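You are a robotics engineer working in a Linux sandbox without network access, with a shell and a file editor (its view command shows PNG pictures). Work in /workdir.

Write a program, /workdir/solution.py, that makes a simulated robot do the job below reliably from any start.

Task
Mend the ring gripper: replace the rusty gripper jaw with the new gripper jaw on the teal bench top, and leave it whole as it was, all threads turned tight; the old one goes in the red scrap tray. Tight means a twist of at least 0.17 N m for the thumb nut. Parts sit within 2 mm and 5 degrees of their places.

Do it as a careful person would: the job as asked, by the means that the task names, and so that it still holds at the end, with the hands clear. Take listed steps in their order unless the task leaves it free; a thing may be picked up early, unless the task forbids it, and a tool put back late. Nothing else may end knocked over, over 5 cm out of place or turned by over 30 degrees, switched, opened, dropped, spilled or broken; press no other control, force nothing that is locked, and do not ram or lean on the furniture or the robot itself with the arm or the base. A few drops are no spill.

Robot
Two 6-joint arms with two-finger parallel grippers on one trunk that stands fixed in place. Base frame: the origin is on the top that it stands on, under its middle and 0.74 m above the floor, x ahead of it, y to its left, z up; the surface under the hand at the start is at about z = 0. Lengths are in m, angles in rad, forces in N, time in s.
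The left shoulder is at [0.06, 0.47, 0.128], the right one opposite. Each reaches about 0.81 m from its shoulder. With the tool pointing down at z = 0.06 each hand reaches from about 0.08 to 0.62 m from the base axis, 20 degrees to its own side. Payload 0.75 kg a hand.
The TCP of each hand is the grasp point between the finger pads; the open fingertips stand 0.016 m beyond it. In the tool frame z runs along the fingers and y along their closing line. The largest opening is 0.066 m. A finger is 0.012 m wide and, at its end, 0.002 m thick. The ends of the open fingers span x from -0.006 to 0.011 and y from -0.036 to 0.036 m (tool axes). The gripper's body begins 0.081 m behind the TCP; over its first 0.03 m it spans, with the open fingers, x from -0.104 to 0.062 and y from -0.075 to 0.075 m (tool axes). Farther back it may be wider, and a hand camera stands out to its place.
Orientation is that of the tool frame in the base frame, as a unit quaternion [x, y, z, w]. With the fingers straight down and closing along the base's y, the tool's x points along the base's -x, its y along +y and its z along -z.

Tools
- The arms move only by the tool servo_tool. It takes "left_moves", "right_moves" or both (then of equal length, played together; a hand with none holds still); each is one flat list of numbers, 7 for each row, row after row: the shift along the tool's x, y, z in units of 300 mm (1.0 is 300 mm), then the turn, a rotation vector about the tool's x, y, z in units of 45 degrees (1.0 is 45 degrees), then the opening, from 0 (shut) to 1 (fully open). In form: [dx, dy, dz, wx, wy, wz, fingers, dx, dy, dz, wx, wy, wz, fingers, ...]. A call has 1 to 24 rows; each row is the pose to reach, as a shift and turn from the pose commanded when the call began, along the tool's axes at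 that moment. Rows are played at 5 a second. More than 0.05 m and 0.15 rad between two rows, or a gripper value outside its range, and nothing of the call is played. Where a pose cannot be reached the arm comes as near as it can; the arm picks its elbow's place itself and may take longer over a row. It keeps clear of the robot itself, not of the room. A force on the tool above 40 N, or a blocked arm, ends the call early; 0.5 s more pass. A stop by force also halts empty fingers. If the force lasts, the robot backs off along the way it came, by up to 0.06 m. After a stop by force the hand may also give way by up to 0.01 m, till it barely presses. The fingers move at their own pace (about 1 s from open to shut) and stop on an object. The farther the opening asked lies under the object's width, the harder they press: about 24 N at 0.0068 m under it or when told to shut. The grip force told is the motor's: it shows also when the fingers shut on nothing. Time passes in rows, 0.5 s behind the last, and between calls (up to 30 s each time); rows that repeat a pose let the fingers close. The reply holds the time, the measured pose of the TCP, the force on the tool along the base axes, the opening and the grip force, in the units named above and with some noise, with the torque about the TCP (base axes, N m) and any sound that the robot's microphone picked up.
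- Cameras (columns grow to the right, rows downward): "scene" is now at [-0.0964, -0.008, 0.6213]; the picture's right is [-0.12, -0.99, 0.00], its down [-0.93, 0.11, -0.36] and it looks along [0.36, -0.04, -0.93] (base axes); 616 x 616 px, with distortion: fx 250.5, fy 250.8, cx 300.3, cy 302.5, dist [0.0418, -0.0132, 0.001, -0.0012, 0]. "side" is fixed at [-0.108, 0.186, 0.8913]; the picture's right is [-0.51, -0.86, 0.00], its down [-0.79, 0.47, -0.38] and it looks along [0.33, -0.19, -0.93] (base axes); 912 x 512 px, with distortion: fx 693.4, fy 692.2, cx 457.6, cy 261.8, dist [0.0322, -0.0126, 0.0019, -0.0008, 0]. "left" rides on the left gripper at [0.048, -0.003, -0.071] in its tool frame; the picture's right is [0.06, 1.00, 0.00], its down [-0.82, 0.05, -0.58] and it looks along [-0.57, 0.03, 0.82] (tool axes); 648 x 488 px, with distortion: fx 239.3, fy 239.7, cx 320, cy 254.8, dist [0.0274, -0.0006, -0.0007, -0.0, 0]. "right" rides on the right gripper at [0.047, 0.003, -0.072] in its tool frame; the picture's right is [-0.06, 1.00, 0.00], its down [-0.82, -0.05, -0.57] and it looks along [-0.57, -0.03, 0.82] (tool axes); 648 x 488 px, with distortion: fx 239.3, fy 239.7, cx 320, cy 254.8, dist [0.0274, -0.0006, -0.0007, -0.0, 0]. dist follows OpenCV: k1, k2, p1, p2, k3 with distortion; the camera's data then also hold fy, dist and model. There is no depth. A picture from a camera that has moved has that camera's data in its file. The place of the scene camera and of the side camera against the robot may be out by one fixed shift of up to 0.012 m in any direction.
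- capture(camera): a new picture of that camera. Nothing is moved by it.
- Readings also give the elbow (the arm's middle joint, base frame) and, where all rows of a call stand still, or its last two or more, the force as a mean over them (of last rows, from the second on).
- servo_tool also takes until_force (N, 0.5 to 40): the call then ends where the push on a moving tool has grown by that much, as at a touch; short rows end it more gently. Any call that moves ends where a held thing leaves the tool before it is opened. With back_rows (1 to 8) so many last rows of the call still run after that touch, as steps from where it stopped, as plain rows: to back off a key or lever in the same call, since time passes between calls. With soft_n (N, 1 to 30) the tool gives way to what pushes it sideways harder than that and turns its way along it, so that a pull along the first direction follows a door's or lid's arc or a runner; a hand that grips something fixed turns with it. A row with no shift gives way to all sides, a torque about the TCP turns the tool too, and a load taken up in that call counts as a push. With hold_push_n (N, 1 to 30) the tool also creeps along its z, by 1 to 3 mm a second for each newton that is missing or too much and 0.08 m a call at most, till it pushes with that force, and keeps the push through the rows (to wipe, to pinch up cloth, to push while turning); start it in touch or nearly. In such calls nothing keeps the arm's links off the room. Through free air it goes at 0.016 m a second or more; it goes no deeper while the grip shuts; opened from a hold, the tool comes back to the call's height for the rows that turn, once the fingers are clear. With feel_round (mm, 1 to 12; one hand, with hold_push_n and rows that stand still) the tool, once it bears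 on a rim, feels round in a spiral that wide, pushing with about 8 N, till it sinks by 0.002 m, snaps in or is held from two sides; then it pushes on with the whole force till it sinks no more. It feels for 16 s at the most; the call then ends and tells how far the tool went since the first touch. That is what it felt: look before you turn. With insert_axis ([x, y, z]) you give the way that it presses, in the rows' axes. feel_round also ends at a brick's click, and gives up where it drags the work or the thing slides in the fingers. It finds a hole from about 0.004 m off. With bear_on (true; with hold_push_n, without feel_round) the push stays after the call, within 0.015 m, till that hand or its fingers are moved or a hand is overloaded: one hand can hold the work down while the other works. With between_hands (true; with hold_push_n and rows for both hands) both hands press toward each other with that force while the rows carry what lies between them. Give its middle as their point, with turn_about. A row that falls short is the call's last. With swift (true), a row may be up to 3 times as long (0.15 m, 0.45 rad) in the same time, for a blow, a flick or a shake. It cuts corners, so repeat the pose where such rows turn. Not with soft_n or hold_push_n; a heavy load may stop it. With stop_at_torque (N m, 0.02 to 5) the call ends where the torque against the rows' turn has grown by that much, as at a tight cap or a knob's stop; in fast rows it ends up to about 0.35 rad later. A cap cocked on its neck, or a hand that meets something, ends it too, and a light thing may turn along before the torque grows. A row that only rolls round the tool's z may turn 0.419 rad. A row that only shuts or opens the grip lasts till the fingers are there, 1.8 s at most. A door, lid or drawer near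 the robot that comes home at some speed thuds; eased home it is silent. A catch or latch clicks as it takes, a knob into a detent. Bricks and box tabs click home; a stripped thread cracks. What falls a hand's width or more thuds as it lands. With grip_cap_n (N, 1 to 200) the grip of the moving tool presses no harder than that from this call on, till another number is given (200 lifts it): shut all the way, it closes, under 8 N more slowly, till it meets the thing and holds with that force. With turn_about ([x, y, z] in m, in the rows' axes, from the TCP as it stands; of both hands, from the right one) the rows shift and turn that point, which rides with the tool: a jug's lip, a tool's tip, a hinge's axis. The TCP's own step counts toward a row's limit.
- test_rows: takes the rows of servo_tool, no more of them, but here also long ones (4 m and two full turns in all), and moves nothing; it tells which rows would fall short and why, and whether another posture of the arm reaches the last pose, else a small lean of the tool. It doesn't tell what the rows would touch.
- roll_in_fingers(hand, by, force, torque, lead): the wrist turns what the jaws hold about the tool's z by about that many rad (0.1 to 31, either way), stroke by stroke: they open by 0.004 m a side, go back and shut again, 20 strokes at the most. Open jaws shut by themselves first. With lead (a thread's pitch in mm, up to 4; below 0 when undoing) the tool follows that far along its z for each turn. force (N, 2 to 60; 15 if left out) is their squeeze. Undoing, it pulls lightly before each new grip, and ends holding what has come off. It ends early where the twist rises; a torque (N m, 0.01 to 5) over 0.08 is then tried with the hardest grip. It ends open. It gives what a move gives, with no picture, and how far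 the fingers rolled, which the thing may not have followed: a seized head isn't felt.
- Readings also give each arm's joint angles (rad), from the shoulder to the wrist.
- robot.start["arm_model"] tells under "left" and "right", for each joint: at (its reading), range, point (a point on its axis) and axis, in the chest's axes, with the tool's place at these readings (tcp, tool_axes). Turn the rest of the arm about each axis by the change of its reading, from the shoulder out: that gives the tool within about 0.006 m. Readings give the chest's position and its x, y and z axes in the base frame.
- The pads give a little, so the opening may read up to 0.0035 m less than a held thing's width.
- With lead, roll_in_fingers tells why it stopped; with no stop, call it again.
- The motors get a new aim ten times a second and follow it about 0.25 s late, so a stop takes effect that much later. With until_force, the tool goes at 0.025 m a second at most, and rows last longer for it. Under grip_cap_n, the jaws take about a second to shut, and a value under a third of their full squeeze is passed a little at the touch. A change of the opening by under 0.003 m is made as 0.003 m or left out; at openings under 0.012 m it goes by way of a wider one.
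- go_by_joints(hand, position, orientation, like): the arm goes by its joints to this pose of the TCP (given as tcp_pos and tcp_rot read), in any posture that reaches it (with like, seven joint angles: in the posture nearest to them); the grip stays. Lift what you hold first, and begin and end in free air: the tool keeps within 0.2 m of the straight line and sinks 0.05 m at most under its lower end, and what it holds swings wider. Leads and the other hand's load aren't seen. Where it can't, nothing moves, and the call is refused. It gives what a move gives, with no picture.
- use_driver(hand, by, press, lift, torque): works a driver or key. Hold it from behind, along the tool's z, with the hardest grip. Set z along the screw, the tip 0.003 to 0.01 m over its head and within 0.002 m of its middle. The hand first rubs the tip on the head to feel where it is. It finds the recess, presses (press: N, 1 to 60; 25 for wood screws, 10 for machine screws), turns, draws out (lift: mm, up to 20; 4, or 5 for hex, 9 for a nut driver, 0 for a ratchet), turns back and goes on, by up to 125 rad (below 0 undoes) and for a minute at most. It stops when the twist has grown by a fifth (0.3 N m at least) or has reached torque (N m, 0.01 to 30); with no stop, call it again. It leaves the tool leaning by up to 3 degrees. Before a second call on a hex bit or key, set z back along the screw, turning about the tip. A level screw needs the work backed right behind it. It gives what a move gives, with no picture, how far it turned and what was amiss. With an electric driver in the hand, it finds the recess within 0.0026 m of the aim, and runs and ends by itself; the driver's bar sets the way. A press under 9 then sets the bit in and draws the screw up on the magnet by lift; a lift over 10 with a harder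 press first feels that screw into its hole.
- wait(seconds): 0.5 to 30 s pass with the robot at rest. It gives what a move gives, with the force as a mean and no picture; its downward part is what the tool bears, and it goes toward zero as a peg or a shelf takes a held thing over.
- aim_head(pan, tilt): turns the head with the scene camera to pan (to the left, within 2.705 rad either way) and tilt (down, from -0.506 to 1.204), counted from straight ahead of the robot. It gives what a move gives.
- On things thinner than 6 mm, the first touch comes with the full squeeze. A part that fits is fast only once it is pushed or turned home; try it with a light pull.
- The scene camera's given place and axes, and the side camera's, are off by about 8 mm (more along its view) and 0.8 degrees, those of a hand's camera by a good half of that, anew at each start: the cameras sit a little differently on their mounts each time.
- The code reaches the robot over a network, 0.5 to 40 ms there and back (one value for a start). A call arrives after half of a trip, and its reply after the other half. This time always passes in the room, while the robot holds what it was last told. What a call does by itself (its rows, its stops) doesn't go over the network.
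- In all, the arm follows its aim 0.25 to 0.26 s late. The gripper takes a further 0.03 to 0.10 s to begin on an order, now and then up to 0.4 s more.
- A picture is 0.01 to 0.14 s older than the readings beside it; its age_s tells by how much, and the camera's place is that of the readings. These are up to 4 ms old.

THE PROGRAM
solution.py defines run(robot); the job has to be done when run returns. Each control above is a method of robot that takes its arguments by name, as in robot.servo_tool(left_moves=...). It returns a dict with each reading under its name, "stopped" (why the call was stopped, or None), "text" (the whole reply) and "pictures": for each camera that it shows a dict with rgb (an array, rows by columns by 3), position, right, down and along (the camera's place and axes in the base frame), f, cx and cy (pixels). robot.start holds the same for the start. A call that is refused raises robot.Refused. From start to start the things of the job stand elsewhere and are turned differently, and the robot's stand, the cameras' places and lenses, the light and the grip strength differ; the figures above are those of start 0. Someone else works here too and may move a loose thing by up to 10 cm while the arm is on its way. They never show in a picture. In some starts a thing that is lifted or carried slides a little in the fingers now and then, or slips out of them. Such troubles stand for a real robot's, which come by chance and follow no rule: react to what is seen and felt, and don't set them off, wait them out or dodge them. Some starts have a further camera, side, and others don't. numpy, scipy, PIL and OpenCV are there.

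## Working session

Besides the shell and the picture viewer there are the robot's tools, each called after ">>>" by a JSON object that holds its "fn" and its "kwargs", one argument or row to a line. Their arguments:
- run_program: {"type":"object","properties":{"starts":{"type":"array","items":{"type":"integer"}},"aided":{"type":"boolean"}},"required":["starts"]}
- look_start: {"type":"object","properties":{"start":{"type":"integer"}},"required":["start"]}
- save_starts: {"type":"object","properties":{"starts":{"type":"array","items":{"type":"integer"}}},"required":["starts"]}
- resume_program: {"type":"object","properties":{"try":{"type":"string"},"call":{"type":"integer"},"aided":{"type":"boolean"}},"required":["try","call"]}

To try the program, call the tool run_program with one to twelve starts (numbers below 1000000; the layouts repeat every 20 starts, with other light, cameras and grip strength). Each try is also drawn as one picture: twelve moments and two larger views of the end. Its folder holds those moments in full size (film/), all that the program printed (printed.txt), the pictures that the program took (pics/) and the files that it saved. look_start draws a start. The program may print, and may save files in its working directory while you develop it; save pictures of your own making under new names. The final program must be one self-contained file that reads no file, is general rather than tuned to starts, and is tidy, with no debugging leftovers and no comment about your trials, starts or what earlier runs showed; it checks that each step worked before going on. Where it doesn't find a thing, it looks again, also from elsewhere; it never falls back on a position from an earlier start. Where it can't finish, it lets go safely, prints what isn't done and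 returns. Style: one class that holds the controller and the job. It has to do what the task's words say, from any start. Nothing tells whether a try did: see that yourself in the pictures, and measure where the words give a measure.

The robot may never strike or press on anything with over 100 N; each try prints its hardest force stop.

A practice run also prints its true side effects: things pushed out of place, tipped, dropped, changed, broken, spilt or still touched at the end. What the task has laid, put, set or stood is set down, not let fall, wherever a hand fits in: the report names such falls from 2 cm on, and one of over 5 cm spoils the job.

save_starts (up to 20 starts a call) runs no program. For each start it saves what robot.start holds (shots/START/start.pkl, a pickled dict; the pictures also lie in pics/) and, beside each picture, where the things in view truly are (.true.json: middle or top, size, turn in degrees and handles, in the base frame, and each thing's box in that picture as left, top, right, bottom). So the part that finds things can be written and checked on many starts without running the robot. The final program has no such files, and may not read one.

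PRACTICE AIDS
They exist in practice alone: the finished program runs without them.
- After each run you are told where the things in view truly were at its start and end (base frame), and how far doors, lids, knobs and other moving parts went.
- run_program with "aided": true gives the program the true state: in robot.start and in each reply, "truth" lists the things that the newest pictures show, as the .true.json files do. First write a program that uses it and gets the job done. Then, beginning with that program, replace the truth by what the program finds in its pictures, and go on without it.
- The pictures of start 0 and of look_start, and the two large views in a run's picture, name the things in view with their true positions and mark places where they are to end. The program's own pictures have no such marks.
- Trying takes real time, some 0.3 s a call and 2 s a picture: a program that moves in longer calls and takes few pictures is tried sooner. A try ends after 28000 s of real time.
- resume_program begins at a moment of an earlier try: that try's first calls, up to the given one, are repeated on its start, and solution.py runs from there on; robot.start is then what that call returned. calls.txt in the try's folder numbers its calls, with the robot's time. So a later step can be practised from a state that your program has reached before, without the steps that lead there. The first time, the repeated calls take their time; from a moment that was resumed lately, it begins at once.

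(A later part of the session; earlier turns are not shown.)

```bash
cd /workdir && ls && wc -l part*.py job.py
```

```text
__pycache__
an1.py
an10.py
an11.py
an12.py
an13.py
an14.py
an15.py
an16.py
an17.py
an18.py
an19.py
an2.py
an20.py
an21.py
an22.py
an23.py
an24.py
an25.py
an26.py
an27.py
an28.py
an29.py
an3.py
an30.py
an31.py
an32.py
an33.py
an4.py
an5.py
an6.py
an7.py
an8.py
an9.py
band.pkl
base.py
build.sh
calls.py
core.py
core_v1.py
dbg.py
dev.py
devjob.py
e1.py
e2.py
e3.py
ed.py
fing.pkl
fitgeo.py
g2.py
geo.py
job.py
kin.pkl
layouts.txt
mock.py
mont.py
moved.py
ov.py
part1.py
part2.py
part2_v022.py
part3.py
part4.py
part4_v022.py
pics
replay.pkl
runs
shots
slides.py
solution.py
start0
tr.sh
v
vis.py
   129 part1.py
   433 part2.py
   403 part2_v022.py
   102 part3.py
   864 part4.py
   787 part4_v022.py
  1528 job.py
  4246 total
```

```bash
cd /workdir && cat part1.py part2.py
```

```text
"""Replaces the rusty jaw of the ring gripper.

All places are reckoned in a frame that is tied to the ring gripper as the scene camera first sees it. The
hand cameras measure the arms' errors against it, and every part is measured by fitting its edges.
"""
import itertools
from functools import partial
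from types import SimpleNamespace as Record

import cv2
import numpy as np
from numpy.linalg import inv, norm

MM, DEG, TURN = 0.001, np.pi / 180, 2 * np.pi
HANDS = ('left', 'right')
SAME = np.eye(4)

# ---- The robot ------------------------------------------------------------------------------
JOINTS = [0, 1, 3, 4, 5, 6]                                 # the readings that belong to real joints
FRICTION = np.array([2, 19, 7.0, 1.5, 3.5, 6.0]) * 1e-3     # lag of a moving joint behind its aim
JERK = np.array([1.3, 3, 2.5, 1.5, 2, 2.5]) * 1e-3          # scatter of a joint's small steps
FULL_OPENING, REACH = 66 * MM, (180 * MM, 560 * MM)
FINGER = np.array([[9.1, 0.19, 15.5], [-0.89, -0.11, 14.74],        # corners of a finger's outline:
                   [15.34, 17.73, -20], [-15.8, 3.99, -25]]) * MM   # two at the tip, two farther up
FINGER_BALLS = np.array([(x, radius, z, radius) for z, radius, back, front in (
    (14, 1.5, 0.5, 7.5), (9, 2.2, -1, 8), (4, 3, -2, 8), (-3, 4.5, -3, 8), (-12, 7, -4, 7), (-28, 12, -4, 4),
    (-50, 17, -3, 3)) for x in np.linspace(back, front, 3)]) * MM
HAND_BALLS = np.array([[0, 55, -88, 28], [0, -55, -88, 28], [0, 0, -90, 30], [45, 0, -80, 20], [-45, 0, -125, 26],
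                       [-82, 12, -120, 28], [-82, -12, -120, 28], [0, 0, -150, 40], [0, 0, -200, 45]]) * MM

# ---- The ring gripper, in its own frame -----------------------------------------------------
STUDS = [45 * MM * np.array([np.cos(a), np.sin(a)]) for a in np.radians([90, 210, 330])]
SLOTS = np.radians([30, 150, 270])
JAW_RADIUS, JAW_SEAT, COVER_SEAT, RING_SEAT, NUT_SEAT = 25.5 * MM, 42 * MM, 60 * MM, 65 * MM, 69 * MM
PITCH, THREAD = 1 * MM, 6 * MM
TRAY_FLOOR = 4 * MM

# ---- Ways of working ------------------------------------------------------------------------
MARGIN, OVERHEAD, HOVER = 8 * MM, 15 * MM, 50 * MM          # room kept beside things, over them, and before a grip
LEAN, SLANT = 56 * DEG, 22 * DEG                            # most that the fingers, and their closing line, may tilt
CLEAR, GIVE = 2.5 * MM, 0.010                               # height before a landing; the shoulder's lag at a touch
BENCH_GRID = np.stack(np.meshgrid(np.arange(-20, 60), np.arange(-60, 60), 0), -1)[:, :, 0] * 10 * MM
NUT_GRIP, NUT_OPENING = 104 * MM, 32 * MM                   # height of the tool at a nut; the fingers between strokes
SEATING_TORQUE, TIGHT_TORQUE = 0.10, 0.125                  # a nut meets its seat; the wrist's reading at a tight one

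# ---- Colours, as bounds on log(red / green), log(green / blue) and brightness against the bench's
TINTS = dict(teal=((-1.0, -0.2), (-0.35, 0.3), (0.2, 9)), orange=((0.3, 1.0), (0.55, 2.5), (0.35, 9)),
             red=((0.55, 2.0), (-0.4, 0.35), (0.15, 9)), brass=((-0.6, 0.4), (0.4, 2.5), (0.15, 9)),
             rust=((0.2, 0.8), (0.1, 0.7), (0.1, 0.9)), steel=((-0.17, 0.17), (-0.2, 0.2), (0.65, 9)))


class Trouble(Exception):
    """A step of the job did not work."""


# ---- Poses ----------------------------------------------------------------------------------
def frame(place=(0, 0, 0), turn=(0, 0, 0)):
    pose = np.eye(4)
    pose[:3, :3] = cv2.Rodrigues(np.array(turn, float))[0]
    pose[:3, 3] = place
    return pose


def standing(x, y, z=0.0, yaw=0.0):
    return frame((x, y, z), (0, 0, yaw))


def pointing_down(place, yaw):
    """Tool pose with the fingers down and the hand's camera looking toward yaw."""
    return frame(place, (0, 0, yaw)) @ np.diag([-1.0, 1, -1, 1])


def turn_of(pose):
    r = pose[:3, :3]
    axis = np.array([r[2, 1] - r[1, 2], r[0, 2] - r[2, 0], r[1, 0] - r[0, 1]]) / 2
    sine, cosine = norm(axis), (np.trace(r) - 1) / 2
    if cosine < -0.9:
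        return cv2.Rodrigues(r)[0].ravel()
    return axis * (np.arctan2(sine, cosine) / sine if sine > 1e-9 else 1)


def yaw_of(pose):
    return np.arctan2(pose[1, 0], pose[0, 0])


def heading(tool):
    """The yaw toward which the hand's camera looks."""
    return np.arctan2(-tool[0, 1], tool[1, 1])


def tilt_of(pose):
    return np.arccos(np.clip(pose[2, 2], -1, 1))


def wrapped(angle, period=TURN):
    return (angle + period / 2) % period - period / 2


def gap(pose, goal):
    """Shift and turn, in the axes of the common frame, that take pose to goal."""
    return np.r_[goal[:3, 3] - pose[:3, 3], turn_of(goal @ inv(pose))]


def nudged(pose, step):
    moved = frame(turn=step[3:]) @ pose
    moved[:3, 3] = pose[:3, 3] + step[:3]
    return moved


def lifted(pose, height):
    return frame((0, 0, height)) @ pose


def tipped(pose, tilt):
    """The pose turned about a level axis through its origin till it has this tilt."""
    axis = np.cross((0, 0, 1), pose[:3, 2])
    return nudged(pose, np.r_[0, 0, 0, axis / max(norm(axis), 1e-9) * (tilt - tilt_of(pose))])


def placed(pose, points):
    return np.asarray(points) @ pose[:3, :3].T + pose[:3, 3]


def spread(shift, turn, axes=SAME):
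    """Covariance of a pose from its standard deviations along and about the given axes."""
    both = np.kron(np.eye(2), axes[:3, :3])
    return both @ np.diag(np.r_[np.broadcast_to(shift, 3), np.broadcast_to(turn, 3)] ** 2) @ both.T


# ---- Shapes: edges to look for in pictures, and solids that hide them -------------------------
def circle(x, y, z, radius, count, dark=0):
    """Edge points as rows of place, direction and darker side (1 inside, -1 outside, 0 unknown)."""
    a = np.arange(count) * TURN / count
    zero = np.zeros(count)
    return np.c_[x + radius * np.cos(a), y + radius * np.sin(a), zero + z, -np.sin(a), np.cos(a), zero, zero + dark]


def line(start, end, count, dark=0):
    start, way = np.array(start, float), np.subtract(end, start)
    along = (np.arange(count)[:, None] + 0.5) / count
    return np.c_[start + way * along, np.tile(np.r_[way / norm(way), dark], (count, 1))]


def rectangle(x0, x1, y0, y1, z, pitch, margin):
    corners = np.array([(x0, y0, z), (x1, y0, z), (x1, y1, z), (x0, y1, z)], float)
    sides = []
    for start, end in zip(corners, np.roll(corners, -1, 0)):
        length = norm(end - start)
        trim = (end - start) * margin / length
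        sides.append(line(start + trim, end - trim, max(2, round((length - 2 * margin) / pitch))))
    return np.vstack(sides)


def box_edges(x0, x1, y0, y1, z0, z1):
    uprights = [line((x, y, z0 + 1), (x, y, z1 - 1), int((z1 - z0) / 3)) for x in (x0, x1) for y in (y0, y1)]
    return np.vstack([rectangle(x0, x1, y0, y1, z1, 1.5, 0.8)] + uprights)


def shape(edges, tubes=(), boxes=(), rounds=()):
    """Takes millimetres. A tube is x, y, z0, z1, outer and inner radius; a box is x0, x1, y0, y1, z0, z1.

    Tubes and boxes hide what lies behind them; rounds (x, y, z0, z1, radius) are cylinders seen by their outline.
    """
    edges = np.vstack(edges)
    edges[:, :3] *= MM
    corners = [circle(x, y, z, outer, 12)[:, :3] for x, y, z0, z1, outer, _ in tubes for z in (z0, z1)]
    corners += [list(itertools.product(box[:2], box[2:4], box[4:])) for box in boxes]
    return Record(edges=edges, tubes=np.reshape(tubes, (-1, 6)) * MM, boxes=np.reshape(boxes, (-1, 6)) * MM,
                  rounds=np.reshape(rounds, (-1, 5)) * MM, corners=np.vstack(corners or [edges[:, :3] / MM]) * MM)


def outline(form, eye):
    """The edges of a shape, with the outlines of its rounds as they look from eye."""
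    edges = [form.edges]
    for x, y, z0, z1, radius in form.rounds:
        low, high = (circle(x, y, z, radius, int(12 + 1400 * radius)) for z in (z0, z1))
        facing = ((eye - low[:, :3])[:, :2] * (low[:, :2] - (x, y))).sum(1) > 0
        edges += [high[facing != (eye[2] > z1)], low[facing != (eye[2] < z0)]]
        bearing, distance = np.arctan2(eye[1] - y, eye[0] - x), np.hypot(eye[0] - x, eye[1] - y)
        if distance > 1.5 * radius:
            for a in bearing + np.arccos(radius / distance) * np.array([-1, 1]):
                foot = np.array([x + radius * np.cos(a), y + radius * np.sin(a), 0])
                edges.append(line(foot + (0, 0, z0), foot + (0, 0, z1), int((z1 - z0) / (3 * MM)) + 1))
    return np.vstack(edges)


def hidden(points, eye, form, skin=0.25 * MM):
    """Which points a shape hides from eye; all in the shape's frame."""
    ray = eye - points
    ray[np.abs(ray) < 1e-9] = 1e-9
    covered = np.zeros(len(points), bool)
    for x, y, z0, z1, outer, inner in form.tubes:
        cuts = (np.array([[z0 + skin], [z1 - skin]]) - points[:, 2]) / ray[:, 2]
        enter, leave = np.maximum(cuts.min(0), 0), np.minimum(cuts.max(0), 1)
        start, way = points[:, :2] - (x, y), ray[:, :2]
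        nearest = np.clip(-(start * way).sum(1) / (way * way).sum(1), enter, leave)
        radii = norm(start + way * np.array([nearest, enter, leave])[..., None], axis=2)
        covered |= (leave > enter) & (radii[0] < outer - skin) & (radii.max(0) > inner + skin * (inner > 0))
    for box in form.boxes:
        cuts = (np.array([box[0::2] + skin, box[1::2] - skin])[:, None] - points) / ray
        covered |= np.minimum(cuts.max(0).min(1), 1) > np.maximum(cuts.min(0).max(1), 0)
    return covered


def distance_to(form, points):
    """How far points lie outside a shape's solids (bores count as filled); all in the shape's frame."""
    points = points[:, None]
    tubes, boxes = form.tubes, form.boxes
    aside = norm(points[..., :2] - tubes[:, :2], axis=2) - tubes[:, 4]
    above = np.maximum(points[..., 2] - tubes[:, 3], tubes[:, 2] - points[..., 2])
    beyond = np.concatenate([np.stack([aside, above, np.minimum(aside, 0)], 2),
                             np.maximum(points - boxes[:, 1::2], boxes[:, 0::2] - points)], 1)
    return (norm(np.maximum(beyond, 0), axis=2) + np.minimum(beyond.max(2), 0)).min(1)


def body_shape():
    studs = np.array(STUDS) / MM
    screws = itertools.product((-54.3, 54.3), (-68.4, 68.4))
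    posts = [(x, y, *size) for x, y in studs for size in ((49.6, 60, 6), (60, 76.8, 3))]
    return shape([rectangle(-66.4, 66.4, -80.44, 80.44, 9.4, 4, 8), circle(0, 0, 49.6, 55.05, 70)]
                 + [circle(x, y, 11.9, 5.15, 12, 1) for x, y in screws],
                 tubes=[(0, 0, 9.4, 49.6, 55.05, 0)] + [(*post, 0) for post in posts],
                 boxes=[(-66.4, 66.4, -80.44, 80.44, 0, 9.4)], rounds=posts)


def flange_shape(thickness, height, collar, bore):
    return shape([circle(0, 0, height, bore, 36), circle(0, 0, height, collar, 36)]
                 + [circle(x, y, thickness, 3.35, 24) for x, y in np.array(STUDS) / MM],
                 tubes=[(0, 0, 0, thickness, 55, bore), (0, 0, 0, height, collar, bore)],
                 rounds=[(0, 0, 0, thickness, 55)])


def nut_shape():
    return shape([circle(0, 0, 34, 2.9, 12, 1), circle(0, 0, 34, 10.67, 28), circle(0, 0, 0, 2.9, 12, 1)],
                 tubes=[(0, 0, 22.2, 34, 10.7, 0), (0, 0, 0, 22.2, 6.5, 0)],
                 rounds=[(0, 0, 22.2, 33, 10.87), (0, 0, 0, 22.2, 6.55)])


def jaw_shape():
    blocks = [(-16.5, 16.5, -7, 7, 0, 17.7), (-16.5, -9.5, -5, 5, 17.7, 39.8), (-16.5, -11.5, -4, 4, 39.8, 48)]
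    return shape([box_edges(*block) for block in blocks] + [rectangle(-16.5, 16.5, -7, 7, 0, 2, 0.8)], boxes=blocks)


def tray_shape():
    walls = [(-65, -61, -50, 50), (61, 65, -50, 50), (-65, 65, -50, -46), (-65, 65, 46, 50)]
    return shape([rectangle(-65, 65, -50, 50, z, 3, 6) for z in (0, 30)], boxes=[(*wall, 0, 30) for wall in walls])


def centre_of(form, pose):
    return placed(pose, (form.corners.min(0) + form.corners.max(0)) / 2)


def grounded(form, pose):
    """The pose shifted so that the shape lies on the bench, with its middle over the origin."""
    return frame(-np.r_[centre_of(form, pose)[:2], placed(pose, form.corners)[:, 2].min()]) @ pose


def grips(x, height, ahead, yaws, width, opening):
    """Holds on an upright part that put its point x this far along the tool's x; millimetres and degrees."""
    return [Record(pose=pointing_down((x * MM, 0, height * MM), yaw * DEG) @ frame((-ahead * MM, 0, 0)),
                   width=width * MM, opening=opening * MM, rank=0) for yaw in yaws]


def pinches(point, yaws, leans, width, sideways=0):
    """Holds with the finger tips at a point of a fallen part; the less they lean against it, the better they rank."""
    return [Record(pose=pointing_down(np.array(point) * MM, yaw * DEG) @ frame(turn=(sideways * DEG, 0, 0))
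                   @ frame(turn=(0, lean * DEG, 0)) @ frame((-4 * MM, 0, -9 * MM)),
                   width=width * MM, opening=(width + 10) * MM, rank=abs(lean) + 2 * abs(sideways))
            for yaw in yaws for lean in leans]


def rests(form, turns, step=360):
    """For each way in which a shape can lie, given as a rotation vector, its poses at every step of yaw."""
    return [[grounded(form, frame(turn=(0, 0, yaw * DEG)) @ frame(turn=np.radians(turn))) for yaw in range(0, 360, step)]
            for turn in turns]


def tolerances(aside, up, tilt, yaw):
    return np.r_[aside * MM, aside * MM, up * MM, tilt * DEG, tilt * DEG, yaw * DEG]


def thing(name, what, tint, seat=None):
    """Its state is 'home' in its seat, 'threaded' part way, 'held' in a hand, 'loose' at its pose, or 'lost'."""
    return Record(name=name, kind=what, tint=tint, seat=seat, state='lost' if seat is None else 'home',
                  pose=None, hold=None, held=None, fallen=False, misses=0)


BODY, TRAY_SHAPE, NUT_SHAPE, JAW_SHAPE = body_shape(), tray_shape(), nut_shape(), jaw_shape()
MAST_FOOT = shape([circle(0, 0, 35, 52.5, 40)], tubes=[(0, 0, 0, 35, 52.5, 0), (0, 0, 35, 95, 41, 0)])
MAST_POLE = shape([circle(0, 0, 0, 21, 4)], tubes=[(0, 0, z, z + 100, 21, 0) for z in range(0, 500, 100)])
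SHOULDER = shape([circle(0, 0, 0, 115, 4)], tubes=[(0, 0, 0, 30, 115, 0), (0, 0, 30, 170, 75, 0)])
MAST = [(MAST_FOOT, SAME), (MAST_POLE, frame((-0.008, 0, 0.09), (0, -0.24, 0)))]
LEAFLET = shape([line((0, -210, 0), (0, 210, 0), 2)], boxes=[(0, 30, y, y + 105, 0, 300) for y in range(-210, 210, 105)])
LEAFLET_LEAN = 27 * DEG

def flange_kind(form, height, width, opening, catches):
    leaning = [(*20 * circle(0, 0, 0, 1, 8)[i, :2], 0) for i in range(8)]
    return Record(form=form, area=(20, 200), rests=rests(form, [(0, 0, 0)] + leaning), holes=True,
                  floors=np.array([0, 62, 77]) * MM, tilts=[0], space=80 * MM, pinches=[],
                  grips=grips(0, height, 3, (270, 30, 150), width, opening),
                  catches=np.array(catches) * MM, tolerance=tolerances(0.5, 1.2, 0.8, 0.5))


# The kinds of things. area: how large its colour looks (cm2); floors: the heights at which it may come to lie;
# tilts: at which it can be laid down; space: the free radius it needs on the bench; catches: the heights over
# its seat at which it sticks unless it is lined up within its tolerance.
TRAY = Record(form=TRAY_SHAPE, area=(30, 400), rests=rests(TRAY_SHAPE, [(0, 0, 0)], 8), holes=False, floors=[0])
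RING = flange_kind(flange_shape(4, 20, 26, 22.45), 22, 50.6, 66, (19, 11.8))
COVER = flange_kind(flange_shape(5, 24, 22, 18.35), 23, 43, 60, (16.8,))
NUT = Record(form=NUT_SHAPE, area=(0.5, 20), holes=False, floors=np.array([0, 8, 73]) * MM,
             rests=rests(NUT_SHAPE, [(0, 0, 0), (0, 180, 0)]) + rests(NUT_SHAPE, [(0, 85, 0)], 12),
             tilts=np.radians([0, 88, 180]), space=45 * MM, grips=grips(0, 29, 1, range(0, 360, 30), 20.8, 32),
             pinches=pinches((0, 0, 27), range(0, 360, 30), (45, -45, 90, -90, 135, -135, 180), 20.8)
             + pinches((0, 0, 17), range(0, 360, 30), (0,), 33.5, 90) + pinches((0, 0, 17), range(0, 360, 30), (0,), 33.5, -90),
             catches=(8.8 * MM,), tolerance=tolerances(0.7, 1.2, 1.2, 20))
JAW = Record(form=JAW_SHAPE, area=(0.6, 20), holes=False, floors=np.array([0, 8, 43, 50, 60]) * MM,
             rests=rests(JAW_SHAPE, [(0, 0, 0), (90, 0, 0), (-90, 0, 0), (0, 90, 0), (0, -90, 0), (0, 133, 0)], 12),
             tilts=np.radians([0, 90]), space=50 * MM, grips=grips(-2.5, 24, 4, (180, 0), 13.2, 28),
             pinches=pinches((-2.5, 0, 10), (0, 180), (45, -45, 90, -90, 135, -135), 13.2)
             + pinches((0, 0, 10), (90, 270), (1, 45, -45, 90, -90), 32.4),
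             catches=(7.6 * MM,), tolerance=tolerances(0.45, 1.2, 1, 0.7))


# ---- Pictures -------------------------------------------------------------------------------
def make_view(picture):
    pose = np.eye(4)
    pose[:3] = np.c_[picture['right'], picture['down'], picture['along'], picture['position']]
    rgb = np.asarray(picture['rgb'], np.uint8)
    return Record(rgb=rgb, tone=cv2.GaussianBlur(np.sqrt(rgb.astype(np.float32) + 4), (0, 0), 0.5),
                  pose=frame(pose[:3, 3], turn_of(pose)), dist=np.array(picture.get('dist', np.zeros(5))),
                  matrix=np.array([[picture['f'], 0, picture['cx']],
                                   [0, picture.get('fy', picture['f']), picture['cy']], [0, 0, 1]]),
                  blind=np.zeros(rgb.shape[:2], bool), slopes=None, colours=None)


def pixels(view, points):
    seen = placed(inv(view.pose), points)
    x, y = np.moveaxis(seen[..., :2] / np.maximum(seen[..., 2:], 1e-3), -1, 0)
    r2 = np.minimum(x * x + y * y, 5)
    k1, k2, p1, p2, k3 = view.dist
    radial = 1 + r2 * (k1 + r2 * (k2 + r2 * k3))
    bent = np.stack([x * radial + 2 * p1 * x * y + p2 * (r2 + 2 * x * x),
                     y * radial + 2 * p2 * x * y + p1 * (r2 + 2 * y * y)], -1)
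    return bent * view.matrix.diagonal()[:2] + view.matrix[:2, 2]


def on_level(view, spots, height):
    """Where the rays through these pixels meet a level plane."""
    flat = cv2.undistortPoints(np.array(spots, float).reshape(-1, 1, 2), view.matrix, view.dist).reshape(-1, 2)
    rays = np.c_[flat, np.ones(len(flat))] @ view.pose[:3, :3].T
    return view.pose[:3, 3] + rays * (height - view.pose[2, 3]) / np.minimum(rays[:, 2:], -1e-3)


def in_sight(view, spots, margin=3):
    height, width = view.blind.shape
    inside = ((spots >= margin) & (spots < (width - margin, height - margin))).all(-1)
    inside[inside] = ~view.blind[spots[inside, 1].astype(int), spots[inside, 0].astype(int)]
    return inside


def shown(view, mask, points):
    """Which points are in sight at pixels of the mask."""
    spots = pixels(view, points)
    seen = in_sight(view, spots)
    seen[seen] = mask[spots[seen, 1].round().astype(int), spots[seen, 0].round().astype(int)]
    return seen


def tinted(view, tint):
    """The pixels of a colour; the teal of the bench sets the picture's colour balance and brightness."""
    if view.colours is None:
        red, green, blue = np.moveaxis(cv2.blur(view.rgb, (3, 3)).astype(np.float32) + 8, -1, 0)
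        view.colours = np.stack([np.log(red / green), np.log(green / blue), green], -1)
        bench = view.colours[(view.colours[..., 0] < -0.18) & (np.abs(view.colours[..., 1]) < 0.25)]
        usual = np.median(bench, 0) if len(bench) > 3000 else (-0.36, 0, 130)
        view.colours = (view.colours - (usual[0] + 0.38, usual[1] + 0.04, 0)) / (1, 1, usual[2])
    low, high = np.transpose(TINTS[tint])
    return ((view.colours > low) & (view.colours < high)).all(-1) & ~view.blind


def covered(view, solids, grow=0):
    """The pixels that the convex outlines of [(shape, pose)] cover."""
    mask = np.zeros(view.blind.shape, np.uint8)
    for form, pose in solids:
        corners = placed(pose, form.corners)
        corners = corners[placed(inv(view.pose), corners)[:, 2] > 0.02]
        if len(corners) > 2:
            cv2.fillConvexPoly(mask, cv2.convexHull(pixels(view, corners).round().astype(np.int32)), 1)
    return cv2.dilate(mask, np.ones((2 * grow + 1, 2 * grow + 1), np.uint8)) > 0


def patches(view, mask, area, height):
    """Places, at this height, of the mask's patches with an area in the given range (cm2); the largest first."""
    mask = cv2.morphologyEx(mask.astype(np.uint8), cv2.MORPH_CLOSE, np.ones((3, 3), np.uint8))
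    _, _, stats, centres = cv2.connectedComponentsWithStats(mask)
    if len(centres) < 2:
        return []
    places = on_level(view, centres[1:], height)
    areas = stats[1:, cv2.CC_STAT_AREA] * (100 * placed(inv(view.pose), places)[:, 2] / view.matrix[0, 0]) ** 2
    within = (areas > area[0]) & (areas < area[1]) & (stats[1:, cv2.CC_STAT_AREA] > 8)
    within &= (places[:, 0] > -0.1) & (places[:, 0] < 0.6) & (np.abs(places[:, 1]) < 0.5)
    return list(places[within][np.argsort(-areas[within])])


def visible_edges(view, parts, pose, blockers=()):
    """Edge points of rigidly joined parts [(shape, pose within the whole)] that the view should show."""
    eye, rows = view.pose[:3, 3], []
    for form, within in parts:
        where = pose @ within
        edges = outline(form, placed(inv(where), eye))
        rows.append(np.c_[placed(where, edges[:, :3]), edges[:, 3:6] @ where[:3, :3].T, edges[:, 6]])
    rows = np.vstack(rows)
    rows = rows[in_sight(view, pixels(view, rows[:, :3]))]
    for form, where in [(form, pose @ within) for form, within in parts] + list(blockers):
        back = inv(where)
        rows = rows[~hidden(placed(back, rows[:, :3]), placed(back, eye), form)]
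    spots = pixels(view, rows[:, :3])
    along = pixels(view, rows[:, :3] + 1e-4 * rows[:, 3:6]) - spots
    across = along[:, ::-1] * (-1, 1) / np.maximum(norm(along, axis=1, keepdims=True), 1e-9)
    return Record(points=rows[:, :3], spots=spots, across=across, dark=rows[:, 6])


def find_edges(view, edges, reach):
    """How far across each expected edge the picture's edge lies, and whether there is one."""
    steps = np.arange(-reach - 1, reach + 1.01, 0.5)
    along = edges.across[:, None, ::-1] * (-1, 1)
    rays = edges.spots[:, None] + steps[:, None] * edges.across[:, None]
    profile = sum(cv2.remap(view.tone, (rays + side * along).astype(np.float32), None, cv2.INTER_LINEAR,
                            borderMode=cv2.BORDER_REPLICATE) for side in (-1, 0, 1)) / 3
    change = profile[:, 2:] - profile[:, :-2]
    strength = norm(change, axis=2)
    middle, steps = strength[:, 1:-1], steps[2:-2]
    peak = (middle >= strength[:, :-2]) & (middle > strength[:, 2:]) & (middle > 0.25)
    peak &= change[:, 1:-1].sum(2) * edges.dark[:, None] >= 0
    score = peak * np.minimum(middle, 1.2) * np.exp(-(steps / reach) ** 2)
    best, row = score.argmax(1), np.arange(len(score))
    before, top, after = strength[row, best], strength[row, best + 1], strength[row, best + 2]
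    offset = steps[best] + 0.25 * (before - after) / np.minimum(before - 2 * top + after, -1e-6)
    found = score.max(1) > 0
    return np.where(found, offset, 0), found


def fit_pose(view, parts, guess, doubt, blockers=(), reaches=(5, 3, 2, 2), start=None):
    """Pose of rigidly joined parts that best explains the picture's edges, given a guess and its covariance."""
    pose = guess if start is None else start
    for reach in reaches:
        edges = visible_edges(view, parts, pose, blockers)
        if len(edges.points) < 8:
            return Record(pose=guess, doubt=doubt, share=0.0, count=0)
        offset, found = find_edges(view, edges, reach)
        pull = np.stack([((pixels(view, edges.points + 1e-5 * axis) - edges.spots) * edges.across).sum(1)
                         for axis in np.eye(3)], 1) / 1e-5
        slope = np.c_[pull, np.cross(edges.points - pose[:3, 3], pull)]
        drift, step = gap(guess, pose), np.zeros(6)
        for scale in (reach / 2, reach / 3, reach / 5, reach / 5):
            weight = found / (1 + ((offset - slope @ step) / scale) ** 2) / 0.7 ** 2
            knowledge = slope.T @ (slope * weight[:, None]) + inv(doubt)
            step = np.linalg.solve(knowledge, slope.T @ (weight * offset) - inv(doubt) @ drift)
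        pose = nudged(pose, step)
    matched = found & (np.abs(offset - slope @ step) < 0.8)
    return Record(pose=pose, doubt=inv(knowledge), share=matched.mean(), count=int(matched.sum()))


def best_shift(view, edges, reach, border=60):
    """The shift in pixels, within reach, that lays the expected edges best on the picture's, and its score."""
    if view.slopes is None:
        smooth = cv2.GaussianBlur(view.tone, (0, 0), 0.9)
        gx, gy = (cv2.Sobel(smooth, -1, *order) / 8 * ~view.blind[..., None] for order in ((1, 0), (0, 1)))
        view.slopes = [np.pad(np.clip(norm(c * gx + s * gy, axis=2) - norm(c * gy - s * gx, axis=2), 0, 0.5), border)
                       for c, s in circle(0, 0, 0, 1, 24)[:12, :2].astype(np.float32)]
    score = np.zeros((2 * reach + 1, 2 * reach + 1), np.float32)
    ways = np.round(np.arctan2(edges.across[:, 1], edges.across[:, 0]) / (15 * DEG)).astype(int) % 12
    for (u, v), way in zip(edges.spots.round().astype(int) + border - reach, ways):
        score += view.slopes[way][v:v + 2 * reach + 1, u:u + 2 * reach + 1]
    best = np.unravel_index(score.argmax(), score.shape)
    return np.array(best[::-1]) - reach, score.max() / (len(edges.spots) + 20)


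def best_fit(view, parts, guesses, doubt, blockers, reach, keep=4):
    """Slides each guess sideways by up to reach pixels onto the picture's edges, and fits the most promising."""
    starts = []
    for guess in guesses:
        edges = visible_edges(view, parts, guess, blockers)
        if len(edges.points) >= 12:
            shift, score = best_shift(view, edges, reach)
            middle = edges.spots.mean(0)
            here, there = on_level(view, [middle, middle + shift], edges.points[:, 2].mean())
            starts.append((score, frame(there - here) @ guess))
    starts.sort(key=lambda start: -start[0])
    fits = [fit_pose(view, parts, start, doubt, blockers) for _, start in starts[:keep]]
    return max(fits, key=merit, default=Record(pose=None, share=0.0, count=0))


def match_holes(view, form, fit, doubt, blockers, span):
    """A flange's outline tells nothing of its yaw: looks for its holes this far to either side."""
    others = [fit_pose(view, [(form, SAME)], fit.pose @ standing(0, 0, 0, yaw), doubt, blockers, (4, 2, 2))
              for yaw in np.arange(-span, span, 2.5 * DEG)]
    best = max(others, key=merit)
    return best if merit(best) > merit(fit) + 0.04 else fit


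def merit(fit):
    return fit.share * fit.count / (fit.count + 20)


def finger_corners(opening, side):
    return (FINGER + (0, opening / 2, 0)) * (1, side, 1)


def finger_shape(opening):
    edges = []
    for side in (1, -1):
        near, far, top, inner = finger_corners(opening, side) / MM
        edges += [line(near + 0.1 * (top - near), near + 0.75 * (top - near), 14, -side),
                  line(near + 0.2 * (far - near), near + 0.8 * (far - near), 5, side),
                  line(far + 0.05 * (inner - far), inner, 16, side)]
    return shape(edges)


def mask_fingers(view, tool, opening):
    """Marks the part of a hand camera's picture that the fingers may cover."""
    mask = np.zeros(view.blind.shape, np.uint8)
    for side in (1, -1):
        near, far, top, inner = pixels(view, placed(tool, finger_corners(opening, side)))
        shoulder = near + 0.62 * (top - near)
        beyond = (side * 900, -25)
        polygon = [near, shoulder, shoulder + beyond, shoulder + (side * 900, 600), far + 4 * (inner - far), far]
        cv2.fillPoly(mask, [np.round(polygon).astype(np.int32)], 1)
    view.blind = cv2.dilate(mask, np.ones((7, 7), np.uint8)) > 0


def find_mast(view):
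    """Pose of the mast's foot, by its outline against the bench."""
    bench = Record(**vars(view))
    bench.tone = cv2.GaussianBlur(np.dstack([2 * tinted(view, 'teal')] * 3).astype(np.float32), (0, 0), 0.7)
    bench.slopes = None
    fit = best_fit(bench, [(MAST_FOOT, SAME)], [SAME], spread((0.01, 0.01, 0.002), 0.1 * DEG), MAST[1:], 12)
    return standing(*fit.pose[:2, 3]) if fit.share > 0.6 else SAME


def find_leaflet(view, known):
    """Pose of the leaflet's foot line: the nearest long, straight border between the bench and paper."""
    xs, ys = np.arange(0.1, 0.7, 2.5 * MM), np.arange(-0.5, 0.5, 5 * MM)
    grid = np.stack(np.broadcast_arrays(xs[None], ys[:, None], 0.0), -1)
    bench, unknown = shown(view, tinted(view, 'teal'), grid), shown(view, known, grid)
    paper = shown(view, tinted(view, 'steel'), grid) & ~unknown
    border = grid[:, :-34][(bench | unknown)[:, :-34] & ~bench[:, 1:-33] & paper[:, 2:-32] & ~paper[:, :-34]
                           & ~np.any([bench[:, i:i - 34] for i in range(2, 34)], 0)]
    lines = []
    for yaw in np.radians(np.arange(-45, 46)):
        ahead, along, _ = placed(standing(0, 0, 0, -yaw), border).T
        for distance in np.arange(0.1, 0.7, 4 * MM):
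            on_line = np.sort(along[np.abs(ahead - distance) < 5 * MM])
            if len(on_line) > 25:
                lines.append((len(on_line), distance, yaw, on_line[1], on_line[-2]))
    if not lines:
        return None
    nearest = min(one[1] for one in lines)
    _, distance, yaw, low, high = max(one for one in lines if one[1] < nearest + 0.03)
    return standing(0, 0, 0, yaw) @ frame((distance, (low + high) / 2, 0), (0, LEAFLET_LEAN, 0))
```

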